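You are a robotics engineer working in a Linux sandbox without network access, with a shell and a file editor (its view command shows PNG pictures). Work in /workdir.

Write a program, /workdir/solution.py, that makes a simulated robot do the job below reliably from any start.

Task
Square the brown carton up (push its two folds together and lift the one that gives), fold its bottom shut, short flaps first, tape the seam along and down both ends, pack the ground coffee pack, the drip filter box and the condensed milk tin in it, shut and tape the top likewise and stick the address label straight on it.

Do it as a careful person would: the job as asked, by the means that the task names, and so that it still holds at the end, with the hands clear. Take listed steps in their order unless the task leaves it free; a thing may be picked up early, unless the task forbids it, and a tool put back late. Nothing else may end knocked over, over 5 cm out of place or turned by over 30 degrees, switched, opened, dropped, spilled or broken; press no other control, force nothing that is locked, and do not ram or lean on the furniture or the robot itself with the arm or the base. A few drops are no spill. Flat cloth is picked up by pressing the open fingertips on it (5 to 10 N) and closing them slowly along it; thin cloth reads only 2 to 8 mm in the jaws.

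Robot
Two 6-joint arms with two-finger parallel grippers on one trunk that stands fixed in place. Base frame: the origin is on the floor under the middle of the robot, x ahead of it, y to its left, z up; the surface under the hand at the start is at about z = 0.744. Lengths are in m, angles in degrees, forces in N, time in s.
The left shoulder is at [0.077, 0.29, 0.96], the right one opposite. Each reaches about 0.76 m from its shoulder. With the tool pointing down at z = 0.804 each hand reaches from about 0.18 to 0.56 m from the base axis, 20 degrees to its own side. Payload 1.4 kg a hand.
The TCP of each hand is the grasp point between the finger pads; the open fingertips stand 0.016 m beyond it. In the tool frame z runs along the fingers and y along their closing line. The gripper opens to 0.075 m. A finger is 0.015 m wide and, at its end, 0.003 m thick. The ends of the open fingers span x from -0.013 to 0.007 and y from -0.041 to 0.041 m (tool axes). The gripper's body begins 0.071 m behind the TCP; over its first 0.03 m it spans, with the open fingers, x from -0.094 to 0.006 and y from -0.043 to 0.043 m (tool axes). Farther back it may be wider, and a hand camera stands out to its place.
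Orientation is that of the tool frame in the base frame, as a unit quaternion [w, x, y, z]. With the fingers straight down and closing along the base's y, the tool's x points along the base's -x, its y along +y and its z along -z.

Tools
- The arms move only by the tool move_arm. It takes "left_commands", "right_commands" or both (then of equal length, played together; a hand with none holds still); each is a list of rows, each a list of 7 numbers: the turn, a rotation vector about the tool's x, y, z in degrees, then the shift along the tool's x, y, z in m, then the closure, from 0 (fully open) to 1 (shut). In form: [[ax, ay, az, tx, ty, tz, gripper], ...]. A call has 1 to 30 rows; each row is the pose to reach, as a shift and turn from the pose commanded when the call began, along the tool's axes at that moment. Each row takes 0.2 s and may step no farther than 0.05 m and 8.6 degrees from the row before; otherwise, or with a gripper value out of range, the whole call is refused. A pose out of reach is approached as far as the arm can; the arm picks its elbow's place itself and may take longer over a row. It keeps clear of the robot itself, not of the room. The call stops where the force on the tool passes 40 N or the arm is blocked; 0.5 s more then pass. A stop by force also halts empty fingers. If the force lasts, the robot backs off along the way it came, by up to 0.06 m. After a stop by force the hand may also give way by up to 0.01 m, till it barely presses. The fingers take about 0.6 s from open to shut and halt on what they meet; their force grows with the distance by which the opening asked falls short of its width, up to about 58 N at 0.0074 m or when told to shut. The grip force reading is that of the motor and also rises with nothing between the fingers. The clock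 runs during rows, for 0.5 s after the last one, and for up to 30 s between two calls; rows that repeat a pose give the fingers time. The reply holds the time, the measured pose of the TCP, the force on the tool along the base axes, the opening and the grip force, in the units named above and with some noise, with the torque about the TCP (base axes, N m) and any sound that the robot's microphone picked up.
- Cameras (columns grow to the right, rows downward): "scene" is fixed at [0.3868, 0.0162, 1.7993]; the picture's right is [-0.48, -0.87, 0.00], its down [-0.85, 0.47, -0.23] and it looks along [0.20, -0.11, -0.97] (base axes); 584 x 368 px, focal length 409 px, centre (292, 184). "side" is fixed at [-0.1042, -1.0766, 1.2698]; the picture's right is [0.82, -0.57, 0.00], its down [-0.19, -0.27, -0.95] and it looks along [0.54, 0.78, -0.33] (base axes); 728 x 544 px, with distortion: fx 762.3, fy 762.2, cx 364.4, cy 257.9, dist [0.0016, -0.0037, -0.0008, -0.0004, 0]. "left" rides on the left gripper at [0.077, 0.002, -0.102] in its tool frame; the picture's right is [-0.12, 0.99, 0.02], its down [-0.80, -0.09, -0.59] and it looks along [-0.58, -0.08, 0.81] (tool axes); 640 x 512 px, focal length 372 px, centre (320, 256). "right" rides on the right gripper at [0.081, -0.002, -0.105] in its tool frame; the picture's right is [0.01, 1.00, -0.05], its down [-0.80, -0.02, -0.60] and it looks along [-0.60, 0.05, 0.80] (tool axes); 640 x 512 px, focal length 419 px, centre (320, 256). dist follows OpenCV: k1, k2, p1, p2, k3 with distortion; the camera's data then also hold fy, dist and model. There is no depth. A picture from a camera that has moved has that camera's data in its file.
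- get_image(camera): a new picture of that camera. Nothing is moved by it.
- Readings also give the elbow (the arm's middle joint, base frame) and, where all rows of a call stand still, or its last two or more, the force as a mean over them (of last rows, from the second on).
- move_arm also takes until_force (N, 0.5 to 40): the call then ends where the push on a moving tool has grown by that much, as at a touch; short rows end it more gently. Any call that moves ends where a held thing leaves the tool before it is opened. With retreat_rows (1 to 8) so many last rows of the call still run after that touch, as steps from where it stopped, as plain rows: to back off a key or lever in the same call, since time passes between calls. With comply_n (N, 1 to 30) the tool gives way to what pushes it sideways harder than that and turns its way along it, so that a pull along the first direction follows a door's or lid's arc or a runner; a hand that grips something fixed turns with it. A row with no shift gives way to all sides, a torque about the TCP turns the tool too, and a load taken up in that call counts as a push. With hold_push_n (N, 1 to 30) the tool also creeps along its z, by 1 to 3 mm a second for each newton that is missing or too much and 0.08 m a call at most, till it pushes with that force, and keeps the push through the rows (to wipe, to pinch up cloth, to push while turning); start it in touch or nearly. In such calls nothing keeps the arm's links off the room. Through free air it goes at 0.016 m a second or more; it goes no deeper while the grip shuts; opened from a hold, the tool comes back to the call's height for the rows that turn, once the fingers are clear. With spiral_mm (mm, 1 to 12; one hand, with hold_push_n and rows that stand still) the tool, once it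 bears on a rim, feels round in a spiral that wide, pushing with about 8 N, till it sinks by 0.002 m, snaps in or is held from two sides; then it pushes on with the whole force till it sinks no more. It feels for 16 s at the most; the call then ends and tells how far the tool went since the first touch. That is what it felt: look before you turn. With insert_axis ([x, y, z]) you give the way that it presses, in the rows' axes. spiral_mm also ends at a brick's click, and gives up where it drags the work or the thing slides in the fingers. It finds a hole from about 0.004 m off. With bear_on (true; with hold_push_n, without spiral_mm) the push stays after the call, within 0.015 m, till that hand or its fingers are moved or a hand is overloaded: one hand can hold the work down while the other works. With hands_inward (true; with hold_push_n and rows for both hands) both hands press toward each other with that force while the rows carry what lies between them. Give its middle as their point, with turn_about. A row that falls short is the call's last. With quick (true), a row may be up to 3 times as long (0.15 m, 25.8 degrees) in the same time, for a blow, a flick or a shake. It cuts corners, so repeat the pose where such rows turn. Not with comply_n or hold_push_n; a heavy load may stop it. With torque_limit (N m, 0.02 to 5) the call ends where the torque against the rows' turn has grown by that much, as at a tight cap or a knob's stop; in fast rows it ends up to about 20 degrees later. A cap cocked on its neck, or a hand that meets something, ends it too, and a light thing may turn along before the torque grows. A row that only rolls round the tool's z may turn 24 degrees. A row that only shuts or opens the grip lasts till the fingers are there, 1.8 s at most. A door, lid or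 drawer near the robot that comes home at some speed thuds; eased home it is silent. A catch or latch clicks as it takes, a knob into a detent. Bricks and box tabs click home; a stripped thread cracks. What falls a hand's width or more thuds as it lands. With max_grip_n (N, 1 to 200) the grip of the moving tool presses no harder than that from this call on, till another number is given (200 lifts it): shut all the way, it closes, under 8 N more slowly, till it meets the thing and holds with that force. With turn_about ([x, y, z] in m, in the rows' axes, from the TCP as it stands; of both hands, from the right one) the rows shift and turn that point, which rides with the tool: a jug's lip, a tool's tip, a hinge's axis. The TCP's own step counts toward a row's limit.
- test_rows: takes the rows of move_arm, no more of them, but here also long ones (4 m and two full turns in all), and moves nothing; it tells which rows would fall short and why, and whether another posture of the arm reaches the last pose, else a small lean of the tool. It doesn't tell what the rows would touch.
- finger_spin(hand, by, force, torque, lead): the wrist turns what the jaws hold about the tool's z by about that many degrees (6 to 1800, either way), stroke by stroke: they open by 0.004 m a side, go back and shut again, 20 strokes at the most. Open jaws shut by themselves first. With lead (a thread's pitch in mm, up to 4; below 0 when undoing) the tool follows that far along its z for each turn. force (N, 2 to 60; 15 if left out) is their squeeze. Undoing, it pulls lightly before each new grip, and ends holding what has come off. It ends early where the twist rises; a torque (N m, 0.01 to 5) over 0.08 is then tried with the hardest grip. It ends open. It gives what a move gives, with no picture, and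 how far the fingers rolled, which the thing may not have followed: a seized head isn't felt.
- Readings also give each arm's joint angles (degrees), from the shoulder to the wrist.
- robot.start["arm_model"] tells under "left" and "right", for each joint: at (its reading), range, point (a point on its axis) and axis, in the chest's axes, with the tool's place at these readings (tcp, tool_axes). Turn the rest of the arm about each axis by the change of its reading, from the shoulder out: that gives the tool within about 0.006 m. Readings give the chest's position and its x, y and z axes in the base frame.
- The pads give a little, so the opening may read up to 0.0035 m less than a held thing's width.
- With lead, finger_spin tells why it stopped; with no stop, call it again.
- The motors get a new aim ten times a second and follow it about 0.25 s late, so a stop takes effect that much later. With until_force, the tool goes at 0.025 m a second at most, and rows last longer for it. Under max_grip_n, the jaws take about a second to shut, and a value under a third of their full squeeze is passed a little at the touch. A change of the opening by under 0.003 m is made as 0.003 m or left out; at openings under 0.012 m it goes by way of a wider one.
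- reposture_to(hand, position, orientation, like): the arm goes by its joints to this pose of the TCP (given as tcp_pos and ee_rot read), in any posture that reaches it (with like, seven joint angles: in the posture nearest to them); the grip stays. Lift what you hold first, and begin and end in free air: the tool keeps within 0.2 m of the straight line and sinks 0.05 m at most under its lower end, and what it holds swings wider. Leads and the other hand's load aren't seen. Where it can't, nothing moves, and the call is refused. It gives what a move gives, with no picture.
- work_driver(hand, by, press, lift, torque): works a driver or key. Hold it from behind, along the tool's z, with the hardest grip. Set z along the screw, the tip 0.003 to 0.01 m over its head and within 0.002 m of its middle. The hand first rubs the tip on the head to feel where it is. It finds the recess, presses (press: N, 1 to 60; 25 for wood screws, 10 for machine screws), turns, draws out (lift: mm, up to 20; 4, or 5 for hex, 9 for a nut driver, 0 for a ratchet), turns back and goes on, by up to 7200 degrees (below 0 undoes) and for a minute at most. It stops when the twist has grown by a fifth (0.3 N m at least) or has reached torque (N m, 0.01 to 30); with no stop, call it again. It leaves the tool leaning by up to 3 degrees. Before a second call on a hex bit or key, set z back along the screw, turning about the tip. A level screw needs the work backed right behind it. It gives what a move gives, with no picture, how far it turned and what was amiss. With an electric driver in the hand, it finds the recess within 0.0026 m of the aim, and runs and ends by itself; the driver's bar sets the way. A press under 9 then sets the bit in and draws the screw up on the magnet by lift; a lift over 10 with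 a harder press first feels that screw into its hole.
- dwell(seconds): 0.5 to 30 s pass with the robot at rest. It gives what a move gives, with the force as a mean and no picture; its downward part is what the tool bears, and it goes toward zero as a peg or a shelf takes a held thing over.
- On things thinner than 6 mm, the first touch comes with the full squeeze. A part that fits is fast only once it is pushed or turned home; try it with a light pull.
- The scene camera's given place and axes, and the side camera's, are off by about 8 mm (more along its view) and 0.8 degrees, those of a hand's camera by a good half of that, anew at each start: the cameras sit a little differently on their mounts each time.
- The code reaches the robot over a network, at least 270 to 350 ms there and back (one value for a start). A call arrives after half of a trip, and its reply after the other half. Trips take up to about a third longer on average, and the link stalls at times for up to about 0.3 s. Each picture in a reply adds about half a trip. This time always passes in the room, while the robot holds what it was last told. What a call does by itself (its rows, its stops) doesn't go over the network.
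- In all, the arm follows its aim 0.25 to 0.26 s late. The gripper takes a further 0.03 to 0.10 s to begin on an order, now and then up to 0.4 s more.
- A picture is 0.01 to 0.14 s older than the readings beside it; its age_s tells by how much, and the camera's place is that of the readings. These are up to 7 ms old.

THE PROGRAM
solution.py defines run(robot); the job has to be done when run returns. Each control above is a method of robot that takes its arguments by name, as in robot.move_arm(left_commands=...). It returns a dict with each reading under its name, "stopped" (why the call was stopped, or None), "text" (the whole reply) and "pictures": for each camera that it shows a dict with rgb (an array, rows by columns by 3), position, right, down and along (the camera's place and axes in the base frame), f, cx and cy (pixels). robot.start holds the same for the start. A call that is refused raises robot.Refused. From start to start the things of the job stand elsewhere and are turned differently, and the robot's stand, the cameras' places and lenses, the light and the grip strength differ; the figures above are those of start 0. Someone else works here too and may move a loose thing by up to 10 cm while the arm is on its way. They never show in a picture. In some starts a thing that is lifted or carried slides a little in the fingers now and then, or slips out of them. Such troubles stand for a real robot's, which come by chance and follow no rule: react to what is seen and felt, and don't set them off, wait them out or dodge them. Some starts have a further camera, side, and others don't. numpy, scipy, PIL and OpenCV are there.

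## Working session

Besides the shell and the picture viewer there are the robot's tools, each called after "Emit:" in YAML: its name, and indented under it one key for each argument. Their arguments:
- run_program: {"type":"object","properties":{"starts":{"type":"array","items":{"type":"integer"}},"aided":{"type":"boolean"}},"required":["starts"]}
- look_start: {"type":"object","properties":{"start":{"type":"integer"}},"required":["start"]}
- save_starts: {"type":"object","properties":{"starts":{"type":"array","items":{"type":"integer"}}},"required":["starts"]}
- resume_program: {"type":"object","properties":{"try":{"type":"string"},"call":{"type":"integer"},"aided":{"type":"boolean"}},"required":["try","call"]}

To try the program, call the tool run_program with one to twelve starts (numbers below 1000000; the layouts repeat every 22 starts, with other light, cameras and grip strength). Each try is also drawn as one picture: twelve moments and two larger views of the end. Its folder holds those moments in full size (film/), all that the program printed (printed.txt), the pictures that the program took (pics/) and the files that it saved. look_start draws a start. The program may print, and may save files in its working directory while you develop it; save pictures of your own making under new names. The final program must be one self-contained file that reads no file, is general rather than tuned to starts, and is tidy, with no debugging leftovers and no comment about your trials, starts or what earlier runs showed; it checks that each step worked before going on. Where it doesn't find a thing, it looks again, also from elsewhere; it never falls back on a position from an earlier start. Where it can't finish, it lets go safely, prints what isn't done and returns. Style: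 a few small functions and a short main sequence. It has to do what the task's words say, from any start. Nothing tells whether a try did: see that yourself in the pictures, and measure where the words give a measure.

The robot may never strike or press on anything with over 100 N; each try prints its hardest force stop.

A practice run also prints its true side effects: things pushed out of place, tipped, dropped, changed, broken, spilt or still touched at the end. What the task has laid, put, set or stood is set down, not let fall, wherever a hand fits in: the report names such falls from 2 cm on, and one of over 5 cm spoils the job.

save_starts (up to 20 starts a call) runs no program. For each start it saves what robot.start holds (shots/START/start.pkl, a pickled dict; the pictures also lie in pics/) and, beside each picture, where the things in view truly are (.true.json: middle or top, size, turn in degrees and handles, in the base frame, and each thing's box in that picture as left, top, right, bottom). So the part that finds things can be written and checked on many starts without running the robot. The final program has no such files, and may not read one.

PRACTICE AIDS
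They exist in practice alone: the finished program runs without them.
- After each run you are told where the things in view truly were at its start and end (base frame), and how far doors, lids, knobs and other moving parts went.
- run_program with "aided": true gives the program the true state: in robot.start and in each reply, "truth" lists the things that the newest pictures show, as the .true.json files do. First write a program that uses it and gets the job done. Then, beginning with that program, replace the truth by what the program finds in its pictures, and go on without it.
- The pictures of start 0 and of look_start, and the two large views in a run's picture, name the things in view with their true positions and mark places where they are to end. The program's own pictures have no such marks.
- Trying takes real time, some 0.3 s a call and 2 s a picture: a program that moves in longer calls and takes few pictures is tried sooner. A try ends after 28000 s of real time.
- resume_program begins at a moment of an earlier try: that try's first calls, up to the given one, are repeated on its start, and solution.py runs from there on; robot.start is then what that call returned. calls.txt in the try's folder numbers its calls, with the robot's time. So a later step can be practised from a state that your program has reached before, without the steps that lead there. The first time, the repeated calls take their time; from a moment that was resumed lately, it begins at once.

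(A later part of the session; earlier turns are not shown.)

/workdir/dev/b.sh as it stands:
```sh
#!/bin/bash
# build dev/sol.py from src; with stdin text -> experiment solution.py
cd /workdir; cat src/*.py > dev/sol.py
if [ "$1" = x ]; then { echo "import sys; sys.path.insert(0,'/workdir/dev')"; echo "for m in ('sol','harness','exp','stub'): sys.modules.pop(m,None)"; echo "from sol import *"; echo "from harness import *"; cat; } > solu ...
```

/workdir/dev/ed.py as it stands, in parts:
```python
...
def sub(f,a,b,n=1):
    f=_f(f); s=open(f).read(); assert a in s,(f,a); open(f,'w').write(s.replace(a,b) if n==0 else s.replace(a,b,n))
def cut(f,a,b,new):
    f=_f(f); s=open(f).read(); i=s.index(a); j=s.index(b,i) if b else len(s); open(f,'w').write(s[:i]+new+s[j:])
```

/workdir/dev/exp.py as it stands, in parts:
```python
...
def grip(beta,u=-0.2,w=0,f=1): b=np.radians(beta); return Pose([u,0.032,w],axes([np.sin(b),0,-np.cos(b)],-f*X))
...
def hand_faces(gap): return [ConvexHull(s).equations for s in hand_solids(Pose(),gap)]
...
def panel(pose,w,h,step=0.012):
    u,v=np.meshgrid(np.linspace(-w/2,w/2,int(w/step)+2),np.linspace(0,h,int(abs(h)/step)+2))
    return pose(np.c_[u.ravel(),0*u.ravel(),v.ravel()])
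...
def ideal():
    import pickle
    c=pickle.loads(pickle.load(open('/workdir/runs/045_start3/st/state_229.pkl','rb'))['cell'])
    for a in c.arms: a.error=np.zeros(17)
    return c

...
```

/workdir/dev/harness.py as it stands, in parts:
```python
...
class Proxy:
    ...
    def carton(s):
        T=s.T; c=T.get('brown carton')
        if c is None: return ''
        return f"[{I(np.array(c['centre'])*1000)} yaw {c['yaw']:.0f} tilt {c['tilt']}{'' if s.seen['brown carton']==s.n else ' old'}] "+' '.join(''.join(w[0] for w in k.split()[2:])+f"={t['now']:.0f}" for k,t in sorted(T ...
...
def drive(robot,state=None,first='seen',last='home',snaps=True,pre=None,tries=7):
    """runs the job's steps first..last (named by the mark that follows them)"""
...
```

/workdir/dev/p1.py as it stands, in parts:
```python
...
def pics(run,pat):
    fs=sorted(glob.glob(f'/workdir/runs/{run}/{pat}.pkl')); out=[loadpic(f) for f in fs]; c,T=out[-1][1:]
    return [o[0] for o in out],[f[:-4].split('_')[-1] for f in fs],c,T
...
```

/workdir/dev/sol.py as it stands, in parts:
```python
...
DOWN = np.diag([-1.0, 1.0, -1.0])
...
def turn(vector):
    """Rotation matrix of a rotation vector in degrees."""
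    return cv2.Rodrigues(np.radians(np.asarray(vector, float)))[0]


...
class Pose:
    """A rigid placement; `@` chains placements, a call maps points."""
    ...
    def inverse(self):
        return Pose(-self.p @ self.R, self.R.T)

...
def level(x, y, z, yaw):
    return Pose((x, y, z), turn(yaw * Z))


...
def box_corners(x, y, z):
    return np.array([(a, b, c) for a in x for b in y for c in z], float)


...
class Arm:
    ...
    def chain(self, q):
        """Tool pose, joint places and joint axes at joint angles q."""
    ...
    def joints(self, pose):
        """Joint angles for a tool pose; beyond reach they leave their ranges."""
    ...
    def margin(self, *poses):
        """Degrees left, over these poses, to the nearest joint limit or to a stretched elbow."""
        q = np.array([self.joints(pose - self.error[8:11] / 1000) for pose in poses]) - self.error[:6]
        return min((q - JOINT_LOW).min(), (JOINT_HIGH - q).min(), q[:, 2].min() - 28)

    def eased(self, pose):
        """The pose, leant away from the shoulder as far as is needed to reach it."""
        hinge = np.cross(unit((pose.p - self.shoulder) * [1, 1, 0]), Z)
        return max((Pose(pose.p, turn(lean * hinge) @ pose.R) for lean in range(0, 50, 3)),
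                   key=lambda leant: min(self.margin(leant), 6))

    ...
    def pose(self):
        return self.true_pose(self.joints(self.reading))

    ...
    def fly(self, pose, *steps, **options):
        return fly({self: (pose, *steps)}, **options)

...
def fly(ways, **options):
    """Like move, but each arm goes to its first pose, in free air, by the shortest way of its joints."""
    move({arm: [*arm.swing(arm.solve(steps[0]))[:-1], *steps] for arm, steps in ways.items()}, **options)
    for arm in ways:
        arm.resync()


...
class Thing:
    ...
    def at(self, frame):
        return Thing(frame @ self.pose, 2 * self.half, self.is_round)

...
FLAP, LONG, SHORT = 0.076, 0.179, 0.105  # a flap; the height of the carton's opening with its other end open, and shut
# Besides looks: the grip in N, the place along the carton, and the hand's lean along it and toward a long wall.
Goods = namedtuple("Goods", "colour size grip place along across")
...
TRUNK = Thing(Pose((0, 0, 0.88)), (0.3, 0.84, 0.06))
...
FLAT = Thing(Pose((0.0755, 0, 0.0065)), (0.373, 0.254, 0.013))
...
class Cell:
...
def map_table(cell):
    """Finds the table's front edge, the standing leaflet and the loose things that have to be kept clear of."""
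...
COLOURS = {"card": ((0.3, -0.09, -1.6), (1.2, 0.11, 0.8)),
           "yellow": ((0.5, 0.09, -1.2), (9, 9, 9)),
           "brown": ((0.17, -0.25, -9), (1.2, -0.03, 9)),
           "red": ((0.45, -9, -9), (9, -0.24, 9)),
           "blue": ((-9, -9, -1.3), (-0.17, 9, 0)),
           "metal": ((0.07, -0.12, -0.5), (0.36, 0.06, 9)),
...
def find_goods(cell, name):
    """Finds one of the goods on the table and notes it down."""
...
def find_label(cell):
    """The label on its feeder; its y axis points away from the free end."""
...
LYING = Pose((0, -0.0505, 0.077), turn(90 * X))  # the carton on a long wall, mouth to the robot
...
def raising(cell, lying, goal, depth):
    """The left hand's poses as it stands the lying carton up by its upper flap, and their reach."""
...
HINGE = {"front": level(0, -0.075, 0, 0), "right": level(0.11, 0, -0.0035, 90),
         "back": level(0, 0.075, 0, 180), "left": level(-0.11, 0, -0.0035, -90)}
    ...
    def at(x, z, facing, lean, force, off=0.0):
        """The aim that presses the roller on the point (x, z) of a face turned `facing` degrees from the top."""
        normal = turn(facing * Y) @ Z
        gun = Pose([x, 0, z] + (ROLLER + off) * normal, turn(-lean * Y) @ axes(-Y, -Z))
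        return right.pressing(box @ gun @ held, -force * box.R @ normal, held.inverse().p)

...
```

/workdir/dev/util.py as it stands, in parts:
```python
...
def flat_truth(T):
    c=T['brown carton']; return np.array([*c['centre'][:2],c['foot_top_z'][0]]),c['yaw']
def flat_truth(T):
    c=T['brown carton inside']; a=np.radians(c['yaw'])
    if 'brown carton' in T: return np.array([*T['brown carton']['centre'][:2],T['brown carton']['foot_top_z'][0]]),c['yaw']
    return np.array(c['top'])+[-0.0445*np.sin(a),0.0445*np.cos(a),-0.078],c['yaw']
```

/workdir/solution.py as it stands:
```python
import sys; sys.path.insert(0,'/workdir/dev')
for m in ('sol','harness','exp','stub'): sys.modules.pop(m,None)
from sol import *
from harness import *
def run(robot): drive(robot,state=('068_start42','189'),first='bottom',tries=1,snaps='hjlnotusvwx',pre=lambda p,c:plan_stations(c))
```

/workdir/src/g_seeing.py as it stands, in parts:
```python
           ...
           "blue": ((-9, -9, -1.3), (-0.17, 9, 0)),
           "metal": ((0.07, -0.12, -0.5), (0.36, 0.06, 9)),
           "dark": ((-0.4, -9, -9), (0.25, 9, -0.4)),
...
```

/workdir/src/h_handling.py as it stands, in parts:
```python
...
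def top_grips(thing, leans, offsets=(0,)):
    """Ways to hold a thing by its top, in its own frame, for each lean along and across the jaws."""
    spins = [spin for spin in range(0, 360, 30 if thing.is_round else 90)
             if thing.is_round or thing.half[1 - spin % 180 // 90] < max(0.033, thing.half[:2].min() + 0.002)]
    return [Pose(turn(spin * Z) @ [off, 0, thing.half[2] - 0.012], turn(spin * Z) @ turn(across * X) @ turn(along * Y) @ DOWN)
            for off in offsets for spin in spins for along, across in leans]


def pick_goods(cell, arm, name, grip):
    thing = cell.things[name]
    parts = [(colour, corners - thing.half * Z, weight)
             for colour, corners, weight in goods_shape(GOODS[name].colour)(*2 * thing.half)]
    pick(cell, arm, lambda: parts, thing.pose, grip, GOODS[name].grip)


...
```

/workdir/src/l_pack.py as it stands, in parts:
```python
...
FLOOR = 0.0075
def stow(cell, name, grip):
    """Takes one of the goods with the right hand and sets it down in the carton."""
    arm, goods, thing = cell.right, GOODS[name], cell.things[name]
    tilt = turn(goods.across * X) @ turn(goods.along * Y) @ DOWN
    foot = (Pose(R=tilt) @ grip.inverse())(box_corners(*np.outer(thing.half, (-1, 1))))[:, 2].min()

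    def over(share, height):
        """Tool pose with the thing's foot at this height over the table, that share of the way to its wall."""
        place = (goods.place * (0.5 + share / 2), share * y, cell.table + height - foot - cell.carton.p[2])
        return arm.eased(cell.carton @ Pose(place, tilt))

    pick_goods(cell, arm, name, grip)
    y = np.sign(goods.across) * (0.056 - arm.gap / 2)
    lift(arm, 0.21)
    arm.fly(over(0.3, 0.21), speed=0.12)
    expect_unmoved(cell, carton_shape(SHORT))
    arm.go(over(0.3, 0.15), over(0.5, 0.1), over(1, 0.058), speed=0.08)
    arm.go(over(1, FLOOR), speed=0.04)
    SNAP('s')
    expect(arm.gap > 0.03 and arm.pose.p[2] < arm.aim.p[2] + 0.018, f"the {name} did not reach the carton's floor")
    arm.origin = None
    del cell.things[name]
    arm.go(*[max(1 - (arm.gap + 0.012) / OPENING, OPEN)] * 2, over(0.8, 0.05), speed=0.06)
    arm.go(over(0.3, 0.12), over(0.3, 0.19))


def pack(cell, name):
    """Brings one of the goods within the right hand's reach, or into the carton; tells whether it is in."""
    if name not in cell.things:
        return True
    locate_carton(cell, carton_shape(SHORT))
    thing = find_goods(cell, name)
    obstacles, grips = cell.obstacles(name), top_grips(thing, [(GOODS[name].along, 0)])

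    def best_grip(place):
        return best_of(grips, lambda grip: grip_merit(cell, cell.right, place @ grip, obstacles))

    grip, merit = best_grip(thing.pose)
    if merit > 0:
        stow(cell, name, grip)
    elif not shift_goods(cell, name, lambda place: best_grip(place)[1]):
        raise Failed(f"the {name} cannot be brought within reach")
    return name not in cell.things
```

View /workdir/pics/m.png

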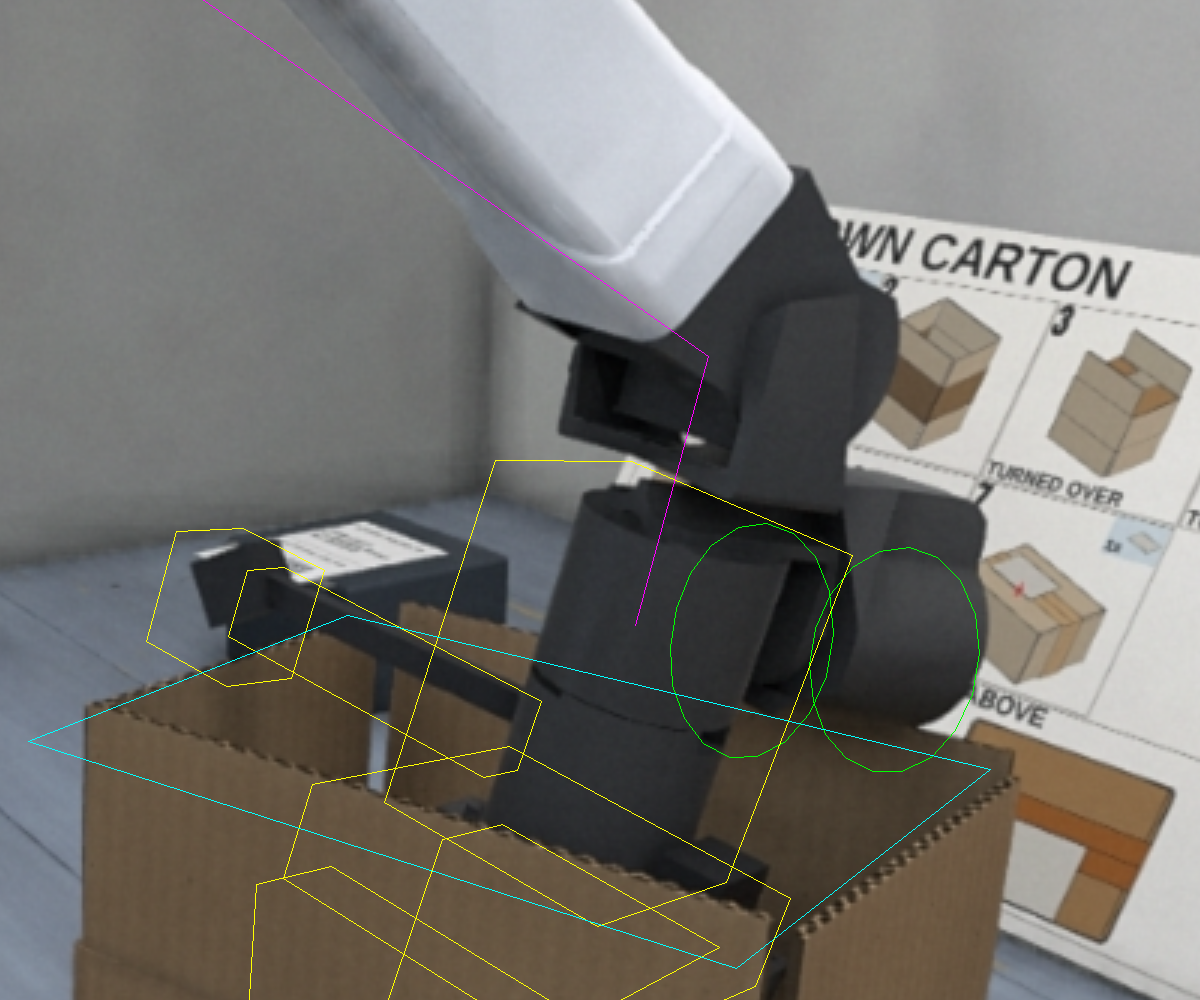

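```bash
cd /workdir/dev; cat > s27.py <<'E'
from sol import *; from exp import panel,hand_faces,ideal
c=ideal(); a=c.right
def clear(pose,B,gap):
    pts=np.concatenate([panel(B@HINGE[k]@Pose((0,.002,-.1)),.22 if k in('front','back') else .15,.176,.004) for k in HINGE])
    loc=pose.inverse()(pts); d=[(loc@f[:,:3].T+f[:,3]).max(1) for f in hand_faces(gap)]
    _,pl,di=a.chain(a.joints(pose)); t=(pts-pl[4])@-di[4]; r=np.linalg.norm(pts-pl[4]+t[:,None]*di[4],axis=1)
    low=pts[:,2]<B.p[2]+.005
    return np.int32(np.round(1000*np.array([np.minimum(d[0],d[1])[low].min(),min(d[0].min(),d[1].min()),d[2].min(),d[4].min(),d[5].min(),np.maximum(r-.031,np.abs(t-.05)-.045).min()])))
print('finger-wall finger-flap body bracket camera motor')
for yaw in (-62,-72):
  B=level(.41,-.27,c.table+SHORT,yaw)
  for name,x,y,z,al,ac,gap in [('coffee',.005,.026,.045,0,16,.06),('coffee',.005,.026,.051,0,16,.06),('coffee',.008,.030,.051,0,20,.06),('drip now',-.056,-.028,.07,15,-15,.057),('drip',-.056,-.028,.075,0,-15,.057),('drip',-.064,-.028,.075,0,-15,.057),('drip',-.064,-.028,.075,0,-12,.057),('drip',-.064,-.028,.075,3,-12,.057),('tin',.005,-.028,.066,0,-15,.057),('tin',.01,-.028,.066,-4,-15,.057),('tin',.016,-.028,.066,-8,-15,.057),('tin',.02,-.028,.066,-12,-15,.057),('tin',.016,-.028,.066,-8,-12,.057)]:
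    P=B@Pose((x,y,z-SHORT),turn(ac*X)@turn(al*Y)@DOWN); print(yaw,name,x,y,z,al,ac,clear(P,B,gap),round(a.margin(P,P+.15*Z)))
E
python3 s27.py
```

```text
finger-wall finger-flap body bracket camera motor
-62 coffee 0.005 0.026 0.045 0 16 [ 6  5  9 33  8 18] 35
-62 coffee 0.005 0.026 0.051 0 16 [ 7  5  9 33  8 23] 34
-62 coffee 0.008 0.03 0.051 0 20 [ 6  6  6 36 11 23] 39
-62 drip now -0.056 -0.028 0.07 15 -15 [  2  -2   7  11   0 -21] -5
-62 drip -0.056 -0.028 0.075 0 -15 [ 7  3 13  2 18  7] -3
-62 drip -0.064 -0.028 0.075 0 -15 [ 7  3 13  2 26  7] -2
-62 drip -0.064 -0.028 0.075 0 -12 [ 5 -1 10  3 26 11] 1
-62 drip -0.064 -0.028 0.075 3 -12 [ 4 -2  9  5 20  7] 0
-62 tin 0.005 -0.028 0.066 0 -15 [ 6  3  9 33  8 -2] -2
-62 tin 0.01 -0.028 0.066 -4 -15 [ 6  3  9 29  4  3] -1
-62 tin 0.016 -0.028 0.066 -8 -15 [ 5  3  8 26  1  7] 1
-62 tin 0.02 -0.028 0.066 -12 -15 [ 5  2  9 20 -2 10] 3
-62 tin 0.016 -0.028 0.066 -8 -12 [ 3 -1  8 26  1 12] 4
-72 coffee 0.005 0.026 0.045 0 16 [ 6  5  9 33  8 18] 37
-72 coffee 0.005 0.026 0.051 0 16 [ 7  5  9 33  8 23] 36
-72 coffee 0.008 0.03 0.051 0 20 [ 6  6  6 36 11 28] 41
-72 drip now -0.056 -0.028 0.07 15 -15 [  2  -2   7  11   0 -20] -3
-72 drip -0.056 -0.028 0.075 0 -15 [ 7  3 13  2 18  7] -4
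-72 drip -0.064 -0.028 0.075 0 -15 [ 7  3 13  2 26  7] -3
-72 drip -0.064 -0.028 0.075 0 -12 [ 5 -1 10  3 26 11] 0
-72 drip -0.064 -0.028 0.075 3 -12 [ 4 -2  9  5 20  7] 0
-72 tin 0.005 -0.028 0.066 0 -15 [ 6  3  9 33  8 -2] -3
-72 tin 0.01 -0.028 0.066 -4 -15 [ 6  3  9 29  4  2] -2
-72 tin 0.016 -0.028 0.066 -8 -15 [ 5  3  8 26  1  6] -1
-72 tin 0.02 -0.028 0.066 -12 -15 [ 5  2  9 20 -2  8] 0
-72 tin 0.016 -0.028 0.066 -8 -12 [ 3 -1  8 26  1 10] 3
```

```bash
cd /workdir/dev; cat ed.py; python3 - <<'E'
from ed import *
cut('e','# Besides looks','TRUNK =','''# Besides looks: the grip in N, the hand's place along the carton, its lean (about the carton's x and y),
# and the height over the table below which its wrist or camera would meet the flaps.
Goods = namedtuple("Goods", "colour size grip place lean lowest")
GOODS = {"ground coffee pack": Goods("brown", (0.115, 0.054, 0.046), 15, 0.005, (18, 0, 0), 0.04),
         "drip filter box": Goods("yellow", (0.059, 0.059, 0.066), 10, -0.062, (-13, 2, 0), 0.076),
         "condensed milk tin": Goods("blue", (0.057, 0.057, 0.06), 25, 0.012, (-13, -4, 0), 0.066)}
''')
sub('g','"metal": ((0.07, -0.12, -0.5)','"metal": ((0.07, -0.12, -1.0)')
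sub('h','thing.half[2] - 0.012]','thing.half[2] - 0.007]')
cut('l','    tilt = turn(goods.across','    pick_goods(','''    tilt = turn(goods.lean) @ DOWN
    foot = (Pose(R=tilt) @ grip.inverse())(box_corners(*np.outer(thing.half, (-1, 1))))[:, 2].min()

    def over(share, height):
        """Tool pose this high over the thing's place, and that share of the way to its wall."""
        place = (goods.place * (0.5 + share / 2), share * y, max(FLOOR - foot, goods.lowest) + height - SHORT)
        return arm.eased(cell.carton @ Pose(place, tilt))

''')
sub('l','np.sign(goods.across) * (0.056','np.sign(goods.lean[0]) * (0.058')
sub('l','arm.fly(over(0.3, 0.21)','arm.fly(over(0.3, 0.2)')
sub('l','over(0.3, 0.15), over(0.5, 0.1), over(1, 0.058)','over(0.3, 0.14), over(0.5, 0.09), over(1, 0.05)')
sub('l','over(1, FLOOR)','over(1, 0)')
sub('l','over(0.8, 0.05)','over(0.8, 0.045)')
sub('l','over(0.3, 0.12), over(0.3, 0.19)','over(0.3, 0.11), over(0.3, 0.18)')
sub('l','top_grips(thing, [(GOODS[name].along, 0)])','top_grips(thing, [(0, 0)])')
E
cd ..; dev/b.sh; cat src/l_pack.py | head -32; head -30 dev/p5.py; head -20 dev/p2.py
```

```text
import glob
def _f(f): return glob.glob('/workdir/src/'+f[0]+'_*.py')[0]
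def sub(f,a,b,n=1):
    f=_f(f); s=open(f).read(); assert a in s,(f,a); open(f,'w').write(s.replace(a,b) if n==0 else s.replace(a,b,n))
def cut(f,a,b,new):
    f=_f(f); s=open(f).read(); i=s.index(a); j=s.index(b,i) if b else len(s); open(f,'w').write(s[:i]+new+s[j:])
# ---------------------------------------------------------------- packing

FLOOR = 0.0075


def stow(cell, name, grip):
    """Takes one of the goods with the right hand and sets it down in the carton."""
    arm, goods, thing = cell.right, GOODS[name], cell.things[name]
    tilt = turn(goods.lean) @ DOWN
    foot = (Pose(R=tilt) @ grip.inverse())(box_corners(*np.outer(thing.half, (-1, 1))))[:, 2].min()

    def over(share, height):
        """Tool pose this high over the thing's place, and that share of the way to its wall."""
        place = (goods.place * (0.5 + share / 2), share * y, max(FLOOR - foot, goods.lowest) + height - SHORT)
        return arm.eased(cell.carton @ Pose(place, tilt))

    pick_goods(cell, arm, name, grip)
    y = np.sign(goods.lean[0]) * (0.058 - arm.gap / 2)
    lift(arm, 0.21)
    arm.fly(over(0.3, 0.2), speed=0.12)
    expect_unmoved(cell, carton_shape(SHORT))
    arm.go(over(0.3, 0.14), over(0.5, 0.09), over(1, 0.05), speed=0.08)
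    arm.go(over(1, 0), speed=0.04)
    SNAP('s')
    expect(arm.gap > 0.03 and arm.pose.p[2] < arm.aim.p[2] + 0.018, f"the {name} did not reach the carton's floor")
    arm.origin = None
    del cell.things[name]
    arm.go(*[max(1 - (arm.gap + 0.012) / OPENING, OPEN)] * 2, over(0.8, 0.045), speed=0.06)
    arm.go(over(0.3, 0.11), over(0.3, 0.18))


def pack(cell, name):
from p2 import *
import sol
ims=[]; sol.Cell.tones={}
for s in (2,4,6,7,8,9,10,11,12,14,15,19,5,13):
    run=sorted(glob.glob(f'/workdir/runs/06[01]_start{s}'))[-1].split('/')[-1]
    P,cams,c,T=pics(run,'*_[ms]_*')
    if s in (5,13):
        c.things={}; tone={k:tone_of([p for p,n in zip(P,cams) if n==k],c.carton) for k in cams}
        for p,n in zip(P,cams): p.shades-=tone[n]
        P=[P[0],P[3],P[4]]+P[:3]
    c.survey=lambda p:P[3:6] if p[1]>-.2 else P[:3]
    def seen(n,pose,f,q): print(s,I(pose.p[:2]*1000),I([heading(pose.R[:,0])-90]),round(q,2),'in',I([c.inboard(pose.p)*1000]),T.get('leaflet',{}).get('centre'),T.get('leaflet',{}).get('yaw')); ims.append(cv2.resize(draw(P[0],[(pose@Pose(-.0965*X),leaflet_shape())]),(300,190)))
    sol.SEEN=seen; map_table(c)
sheet(ims,5)
from p1 import *
import warnings; warnings.simplefilter('ignore')
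def layout(s):
    d,T=load(s)
    class R:
        start=d
        def get_image(s,camera): return {'pictures':{camera:d['pictures'][camera]}}
    c=Cell(R()); o,yaw=flat_truth(T); c.carton=level(*o,yaw); c.table=o[2]
    c.tones[None]=tone_of([c.look()],c.carton); pic=c.look(); c.survey=lambda p:[pic]*3
    c.things['carton']=FLAT.at(c.carton); map_table(c); c.survey=lambda p:[pic]
    return c,T,pic
def top(c,pic,things=(),cols=None):
    g=ground_grid(c.table,.004); im=np.uint8(np.nan_to_num(pic.sample(pic.rgb,g)).clip(0,255))[...,::-1].copy()
    im[c.room(g)<.003,2]=255; im[c.room(g)<.003,1]//=2; im[np.abs(c.inboard(g))<.003]=(0,255,255)
    for i,t in enumerate(things): cv2.polylines(im,[cv2.convexHull(np.int32((t.foot()-g[0,0])[:,1::-1]/.004))],True,cols[i] if cols else (0,255,0),1)
    return im[::-1,::-1][25:215,15:340].copy()
def sheet(ims,n=6):
    ims=ims+[0*ims[0]]*(-len(ims)%n); cv2.imwrite('/workdir/pics/m.png',np.vstack([np.hstack(ims[i:i+n]) for i in range(0,len(ims),n)]))
if __name__=='__main__':
  ims=[]
```

```bash
cd /workdir/dev; cat > t1.py <<'E'
from sol import *; from exp import ideal
c=ideal(); a=c.right
for x in (.41,.39,.37):
  B=level(x,-.27,c.table+SHORT,-62)
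  print(x,[[round(a.margin(B@Pose((g.place,.029*np.sign(g.lean[0]),g.lowest+h-SHORT),turn(g.lean)@DOWN))) for h in (0,.05,.1)] for g in GOODS.values()],
     raising(c,level(.44,-.15,c.table,-88)@Pose(.024*Y)@LYING,B,SHORT)[1])
E
python3 t1.py; cat > reg.py <<'E'
from p2 import *
import sol
for s in (2,4,6,7,8,9,10,11,12,14,15,19):
    run=sorted(glob.glob(f'/workdir/runs/061_start{s}'))[-1].split('/')[-1]
    P,cams,c,T=pics(run,'*_[ms]_*'); c.fixtures=[TRUNK]; c.things={'carton':FLAT.at(c.carton)}
    c.survey=lambda p:P[3:6] if p[1]>-.2 else P[:3]
    off=c.carton.p-flat_truth(T)[0]
    sol.SEEN=lambda *a:0; map_table(c); find_label(c)
    def seen(n,pose,f,q): print(s,n[:4],I((pose.p-T[n]['centre']-off)[:2]*1000),I((f-T[n]['size'])*1000),round(q,2),end=' | ')
    sol.SEEN=seen
    for lo in (-.5,-1.0):
        sol.COLOURS['metal']=((0.07,-0.12,lo),sol.COLOURS['metal'][1]); find_goods(c,'condensed milk tin')
    print()
E
OMP_NUM_THREADS=1 python3 reg.py
```

```text
2 cond 5,2 -3,1,0 0.47 | 2 cond 4,3 -1,1,-1 0.49 | 
4 cond 8,0 -1,-3,-4 0.61 | 4 cond 8,0 -1,-3,-3 0.64 | 
6 cond 2,1 -2,0,3 0.37 | 6 cond 2,2 -2,0,4 0.43 | 
7 cond 4,0 -1,-5,-4 0.44 | 7 cond 3,0 0,-5,-2 0.43 | 
8 cond -1,2 -3,-4,-2 0.56 | 8 cond -1,2 -2,-4,-4 0.59 | 
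9 cond 7,3 -3,-2,-4 0.53 | 9 cond 7,2 -3,-2,-4 0.55 | 
10 cond 0,2 -2,3,1 0.43 | 10 cond -1,2 -2,4,1 0.44 | 
11 cond 4,-1 -4,2,5 0.44 | 11 cond 4,0 -3,2,3 0.46 | 
12 cond 2,-1 0,-3,-3 0.56 | 12 cond 3,-1 1,-3,-3 0.57 | 
14 cond 2,0 -7,-2,2 0.39 | 14 cond 2,2 -5,-2,1 0.45 | 
15 cond 5,1 -1,-2,-7 0.6 | 15 cond 5,2 0,-2,-6 0.6 | 
19 cond 6,3 2,2,-4 0.47 | 19 cond 6,3 2,2,-4 0.48 | Traceback (most recent call last):
  File "/workdir/dev/t1.py", line 6, in <module>
    raising(c,level(.44,-.15,c.table,-88)@Pose(.024*Y)@LYING,B,SHORT)[1])
    ~~~~~~~^^^^^^^^^^^^^^^^^^^^^^^^^^^^^^^^^^^^^^^^^^^^^^^^^^^^^^^^^^
  File "/workdir/dev/sol.py", line 1202, in raising
    return best_of([list(way(*hold)) for hold in ((0.78, 0.01), (1.15, 0.02), (1.5, 0.03), (0.5, 0.01))],
                   lambda poses: reach_merit(cell, cell.left, poses[0] @ Pose(-0.06 * Z), *poses[::2]))
  File "/workdir/dev/sol.py", line 976, in best_of
    for lowest, candidate in sorted(((merits[0](entry), entry) for entry in candidates), key=lambda pair: -pair[0]):
                             ~~~~~~^^^^^^^^^^^^^^^^^^^^^^^^^^^^^^^^^^^^^^^^^^^^^^^^^^^^^^^^^^^^^^^^^^^^^^^^^^^^^^^^
  File "/workdir/dev/sol.py", line 976, in <genexpr>
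    for lowest, candidate in sorted(((merits[0](entry), entry) for entry in candidates), key=lambda pair: -pair[0]):
                                      ~~~~~~~~~^^^^^^^
  File "/workdir/dev/sol.py", line 1203, in <lambda>
    lambda poses: reach_merit(cell, cell.left, poses[0] @ Pose(-0.06 * Z), *poses[::2]))
                  ~~~~~~~~~~~^^^^^^^^^^^^^^^^^^^^^^^^^^^^^^^^^^^^^^^^^^^^^^^^^^^^^^^^^^
  File "/workdir/dev/sol.py", line 994, in reach_merit
    return min(reach, clearance(np.concatenate([arm_beads(arm, pose) for pose in poses]), cell.fixtures) / 0.02 - 1.6, 1)
                                                                                          ^^^^^^^^^^^^^
AttributeError: 'Cell' object has no attribute 'fixtures'
```

```bash
cd /workdir/dev; sed -i 's/    for a in c.arms: a.error=np.zeros(17)/&\n    c.fixtures=[TRUNK]/' exp.py; python3 t1.py
```

```text
0.41 [[58, 59, 50], [31, 21, 10], [32, 23, 12]] 1
0.39 [[52, 56, 51], [33, 22, 12], [35, 25, 15]] 1
0.37 [[47, 51, 52], [35, 24, 13], [37, 27, 16]] 1
```

```bash
cd /workdir
dev/b.sh x <<'E'
def run(robot): drive(robot, state=('070_start42','upright'), first='coffee', last='home', snaps='sAcehjlnovwx', tries=1)
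E
```

```text
(no output)
```

Emit:
resume_program:
  try: "070_start42"
  call: 280
  aided: true

```text
start 42: the program ran to its end; ended at 1181 s after 294 calls; force stops 0; side effects: none; picture: runs/071_start42/film.png
truly, at the start (base frame, m): brown carton middle [0.425, -0.043, 0.747], turned -68.0 degrees; ground coffee pack middle [0.29, 0.207, 0.765], turned 89.0 degrees; brown carton inside top [0.384, -0.059, 0.823], turned -68.0 degrees; drip filter box middle [0.411, 0.2, 0.779], turned 178.0 degrees; condensed milk tin middle [0.397, 0.399, 0.775], turned -83.0 degrees; address label middle [0.594, 0.256, 0.82], turned -80.0 degrees; brown carton left bottom flap middle [0.334, -0.042, 0.753], turned to 0.0 degrees (shut 90.0, open 0.0); brown carton front bottom flap middle [0.343, -0.076, 0.747], turned to 0.0 degrees (shut 90.0, open 0.0); brown carton left wall middle [0.412, -0.01, 0.753], turned to 2.0 degrees (shut 90.0, open 0.0); brown carton back bottom flap middle [0.398, -0.215, 0.756], turned to 0.0 degrees (shut 90.0, open 0.0); brown carton right bottom flap middle [0.415, -0.246, 0.749], turned to -0.0 degrees (shut 90.0, open 0.0); label feeder middle [0.62, 0.26, 0.782], turned -80.0 degrees; brown carton back wall middle [0.481, -0.182, 0.756], turned to 178.0 degrees (shut 90.0, open 0.0); brown carton left top flap middle [0.491, 0.021, 0.753], turned to 0.0 degrees (shut 90.0, open 0.0); brown carton front top flap middle [0.508, -0.01, 0.747], turned to 0.0 degrees (shut 90.0, open 0.0); brown carton right wall middle [0.494, -0.215, 0.749], turned to 2.0 degrees (shut 90.0, open 0.0)
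truly, at the end (base frame, m): brown carton middle [0.468, -0.079, 0.797], turned -69.0 degrees; address label middle [0.428, -0.092, 0.85], turned -160.0 degrees; brown carton left top flap middle [0.369, -0.039, 0.844], turned to 89.9 degrees (shut 90.0, open 0.0); brown carton right top flap middle [0.423, -0.176, 0.844], turned to 89.9 degrees (shut 90.0, open 0.0); brown carton left wall middle [0.356, -0.003, 0.797], turned to 90.1 degrees (shut 90.0, open 0.0); brown carton back top flap middle [0.36, -0.121, 0.848], turned to 90.2 degrees (shut 90.0, open 0.0); brown carton back wall middle [0.325, -0.135, 0.797], turned to 89.9 degrees (shut 90.0, open 0.0); brown carton right wall middle [0.437, -0.211, 0.797], turned to 90.1 degrees (shut 90.0, open 0.0); brown carton front top flap middle [0.433, -0.093, 0.848], turned to 90.2 degrees (shut 90.0, open 0.0); brown carton back bottom flap middle [0.36, -0.121, 0.747], turned to 90.0 degrees (shut 90.0, open 0.0); red tape gun middle [0.537, -0.424, 0.774], turned 71.0 degrees
truly, parts that move: brown carton left bottom flap turns from 90 (shut) to 0 (open) degrees: 0 at the start, 0 to 90 on the way, 89.7 at the end; brown carton front bottom flap turns from 90 (shut) to 0 (open) degrees: 0 at the start, -1 to 90.3 on the way, 90.2 at the end; brown carton left wall turns from 90 (shut) to 0 (open) degrees: 2 at the start, 2 to 90.2 on the way, 90.1 at the end; brown carton back bottom flap turns from 90 (shut) to 0 (open) degrees: 0 at the start, 0 to 90.3 on the way, 90 at the end; brown carton right bottom flap turns from 90 (shut) to 0 (open) degrees: -0 at the start, -0 to 90 on the way, 89.7 at the end; brown carton back wall turns from 90 (shut) to 0 (open) degrees: 178 at the start, 89.8 to 178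 on the way, 89.9 at the end; brown carton left top flap turns from 90 (shut) to 0 (open) degrees: 0 at the start, 0 to 95.2 on the way, 89.9 at the end; brown carton front top flap turns from 90 (shut) to 0 (open) degrees: 0 at the start, -12.3 to 90.3 on the way, 90.2 at the end
```

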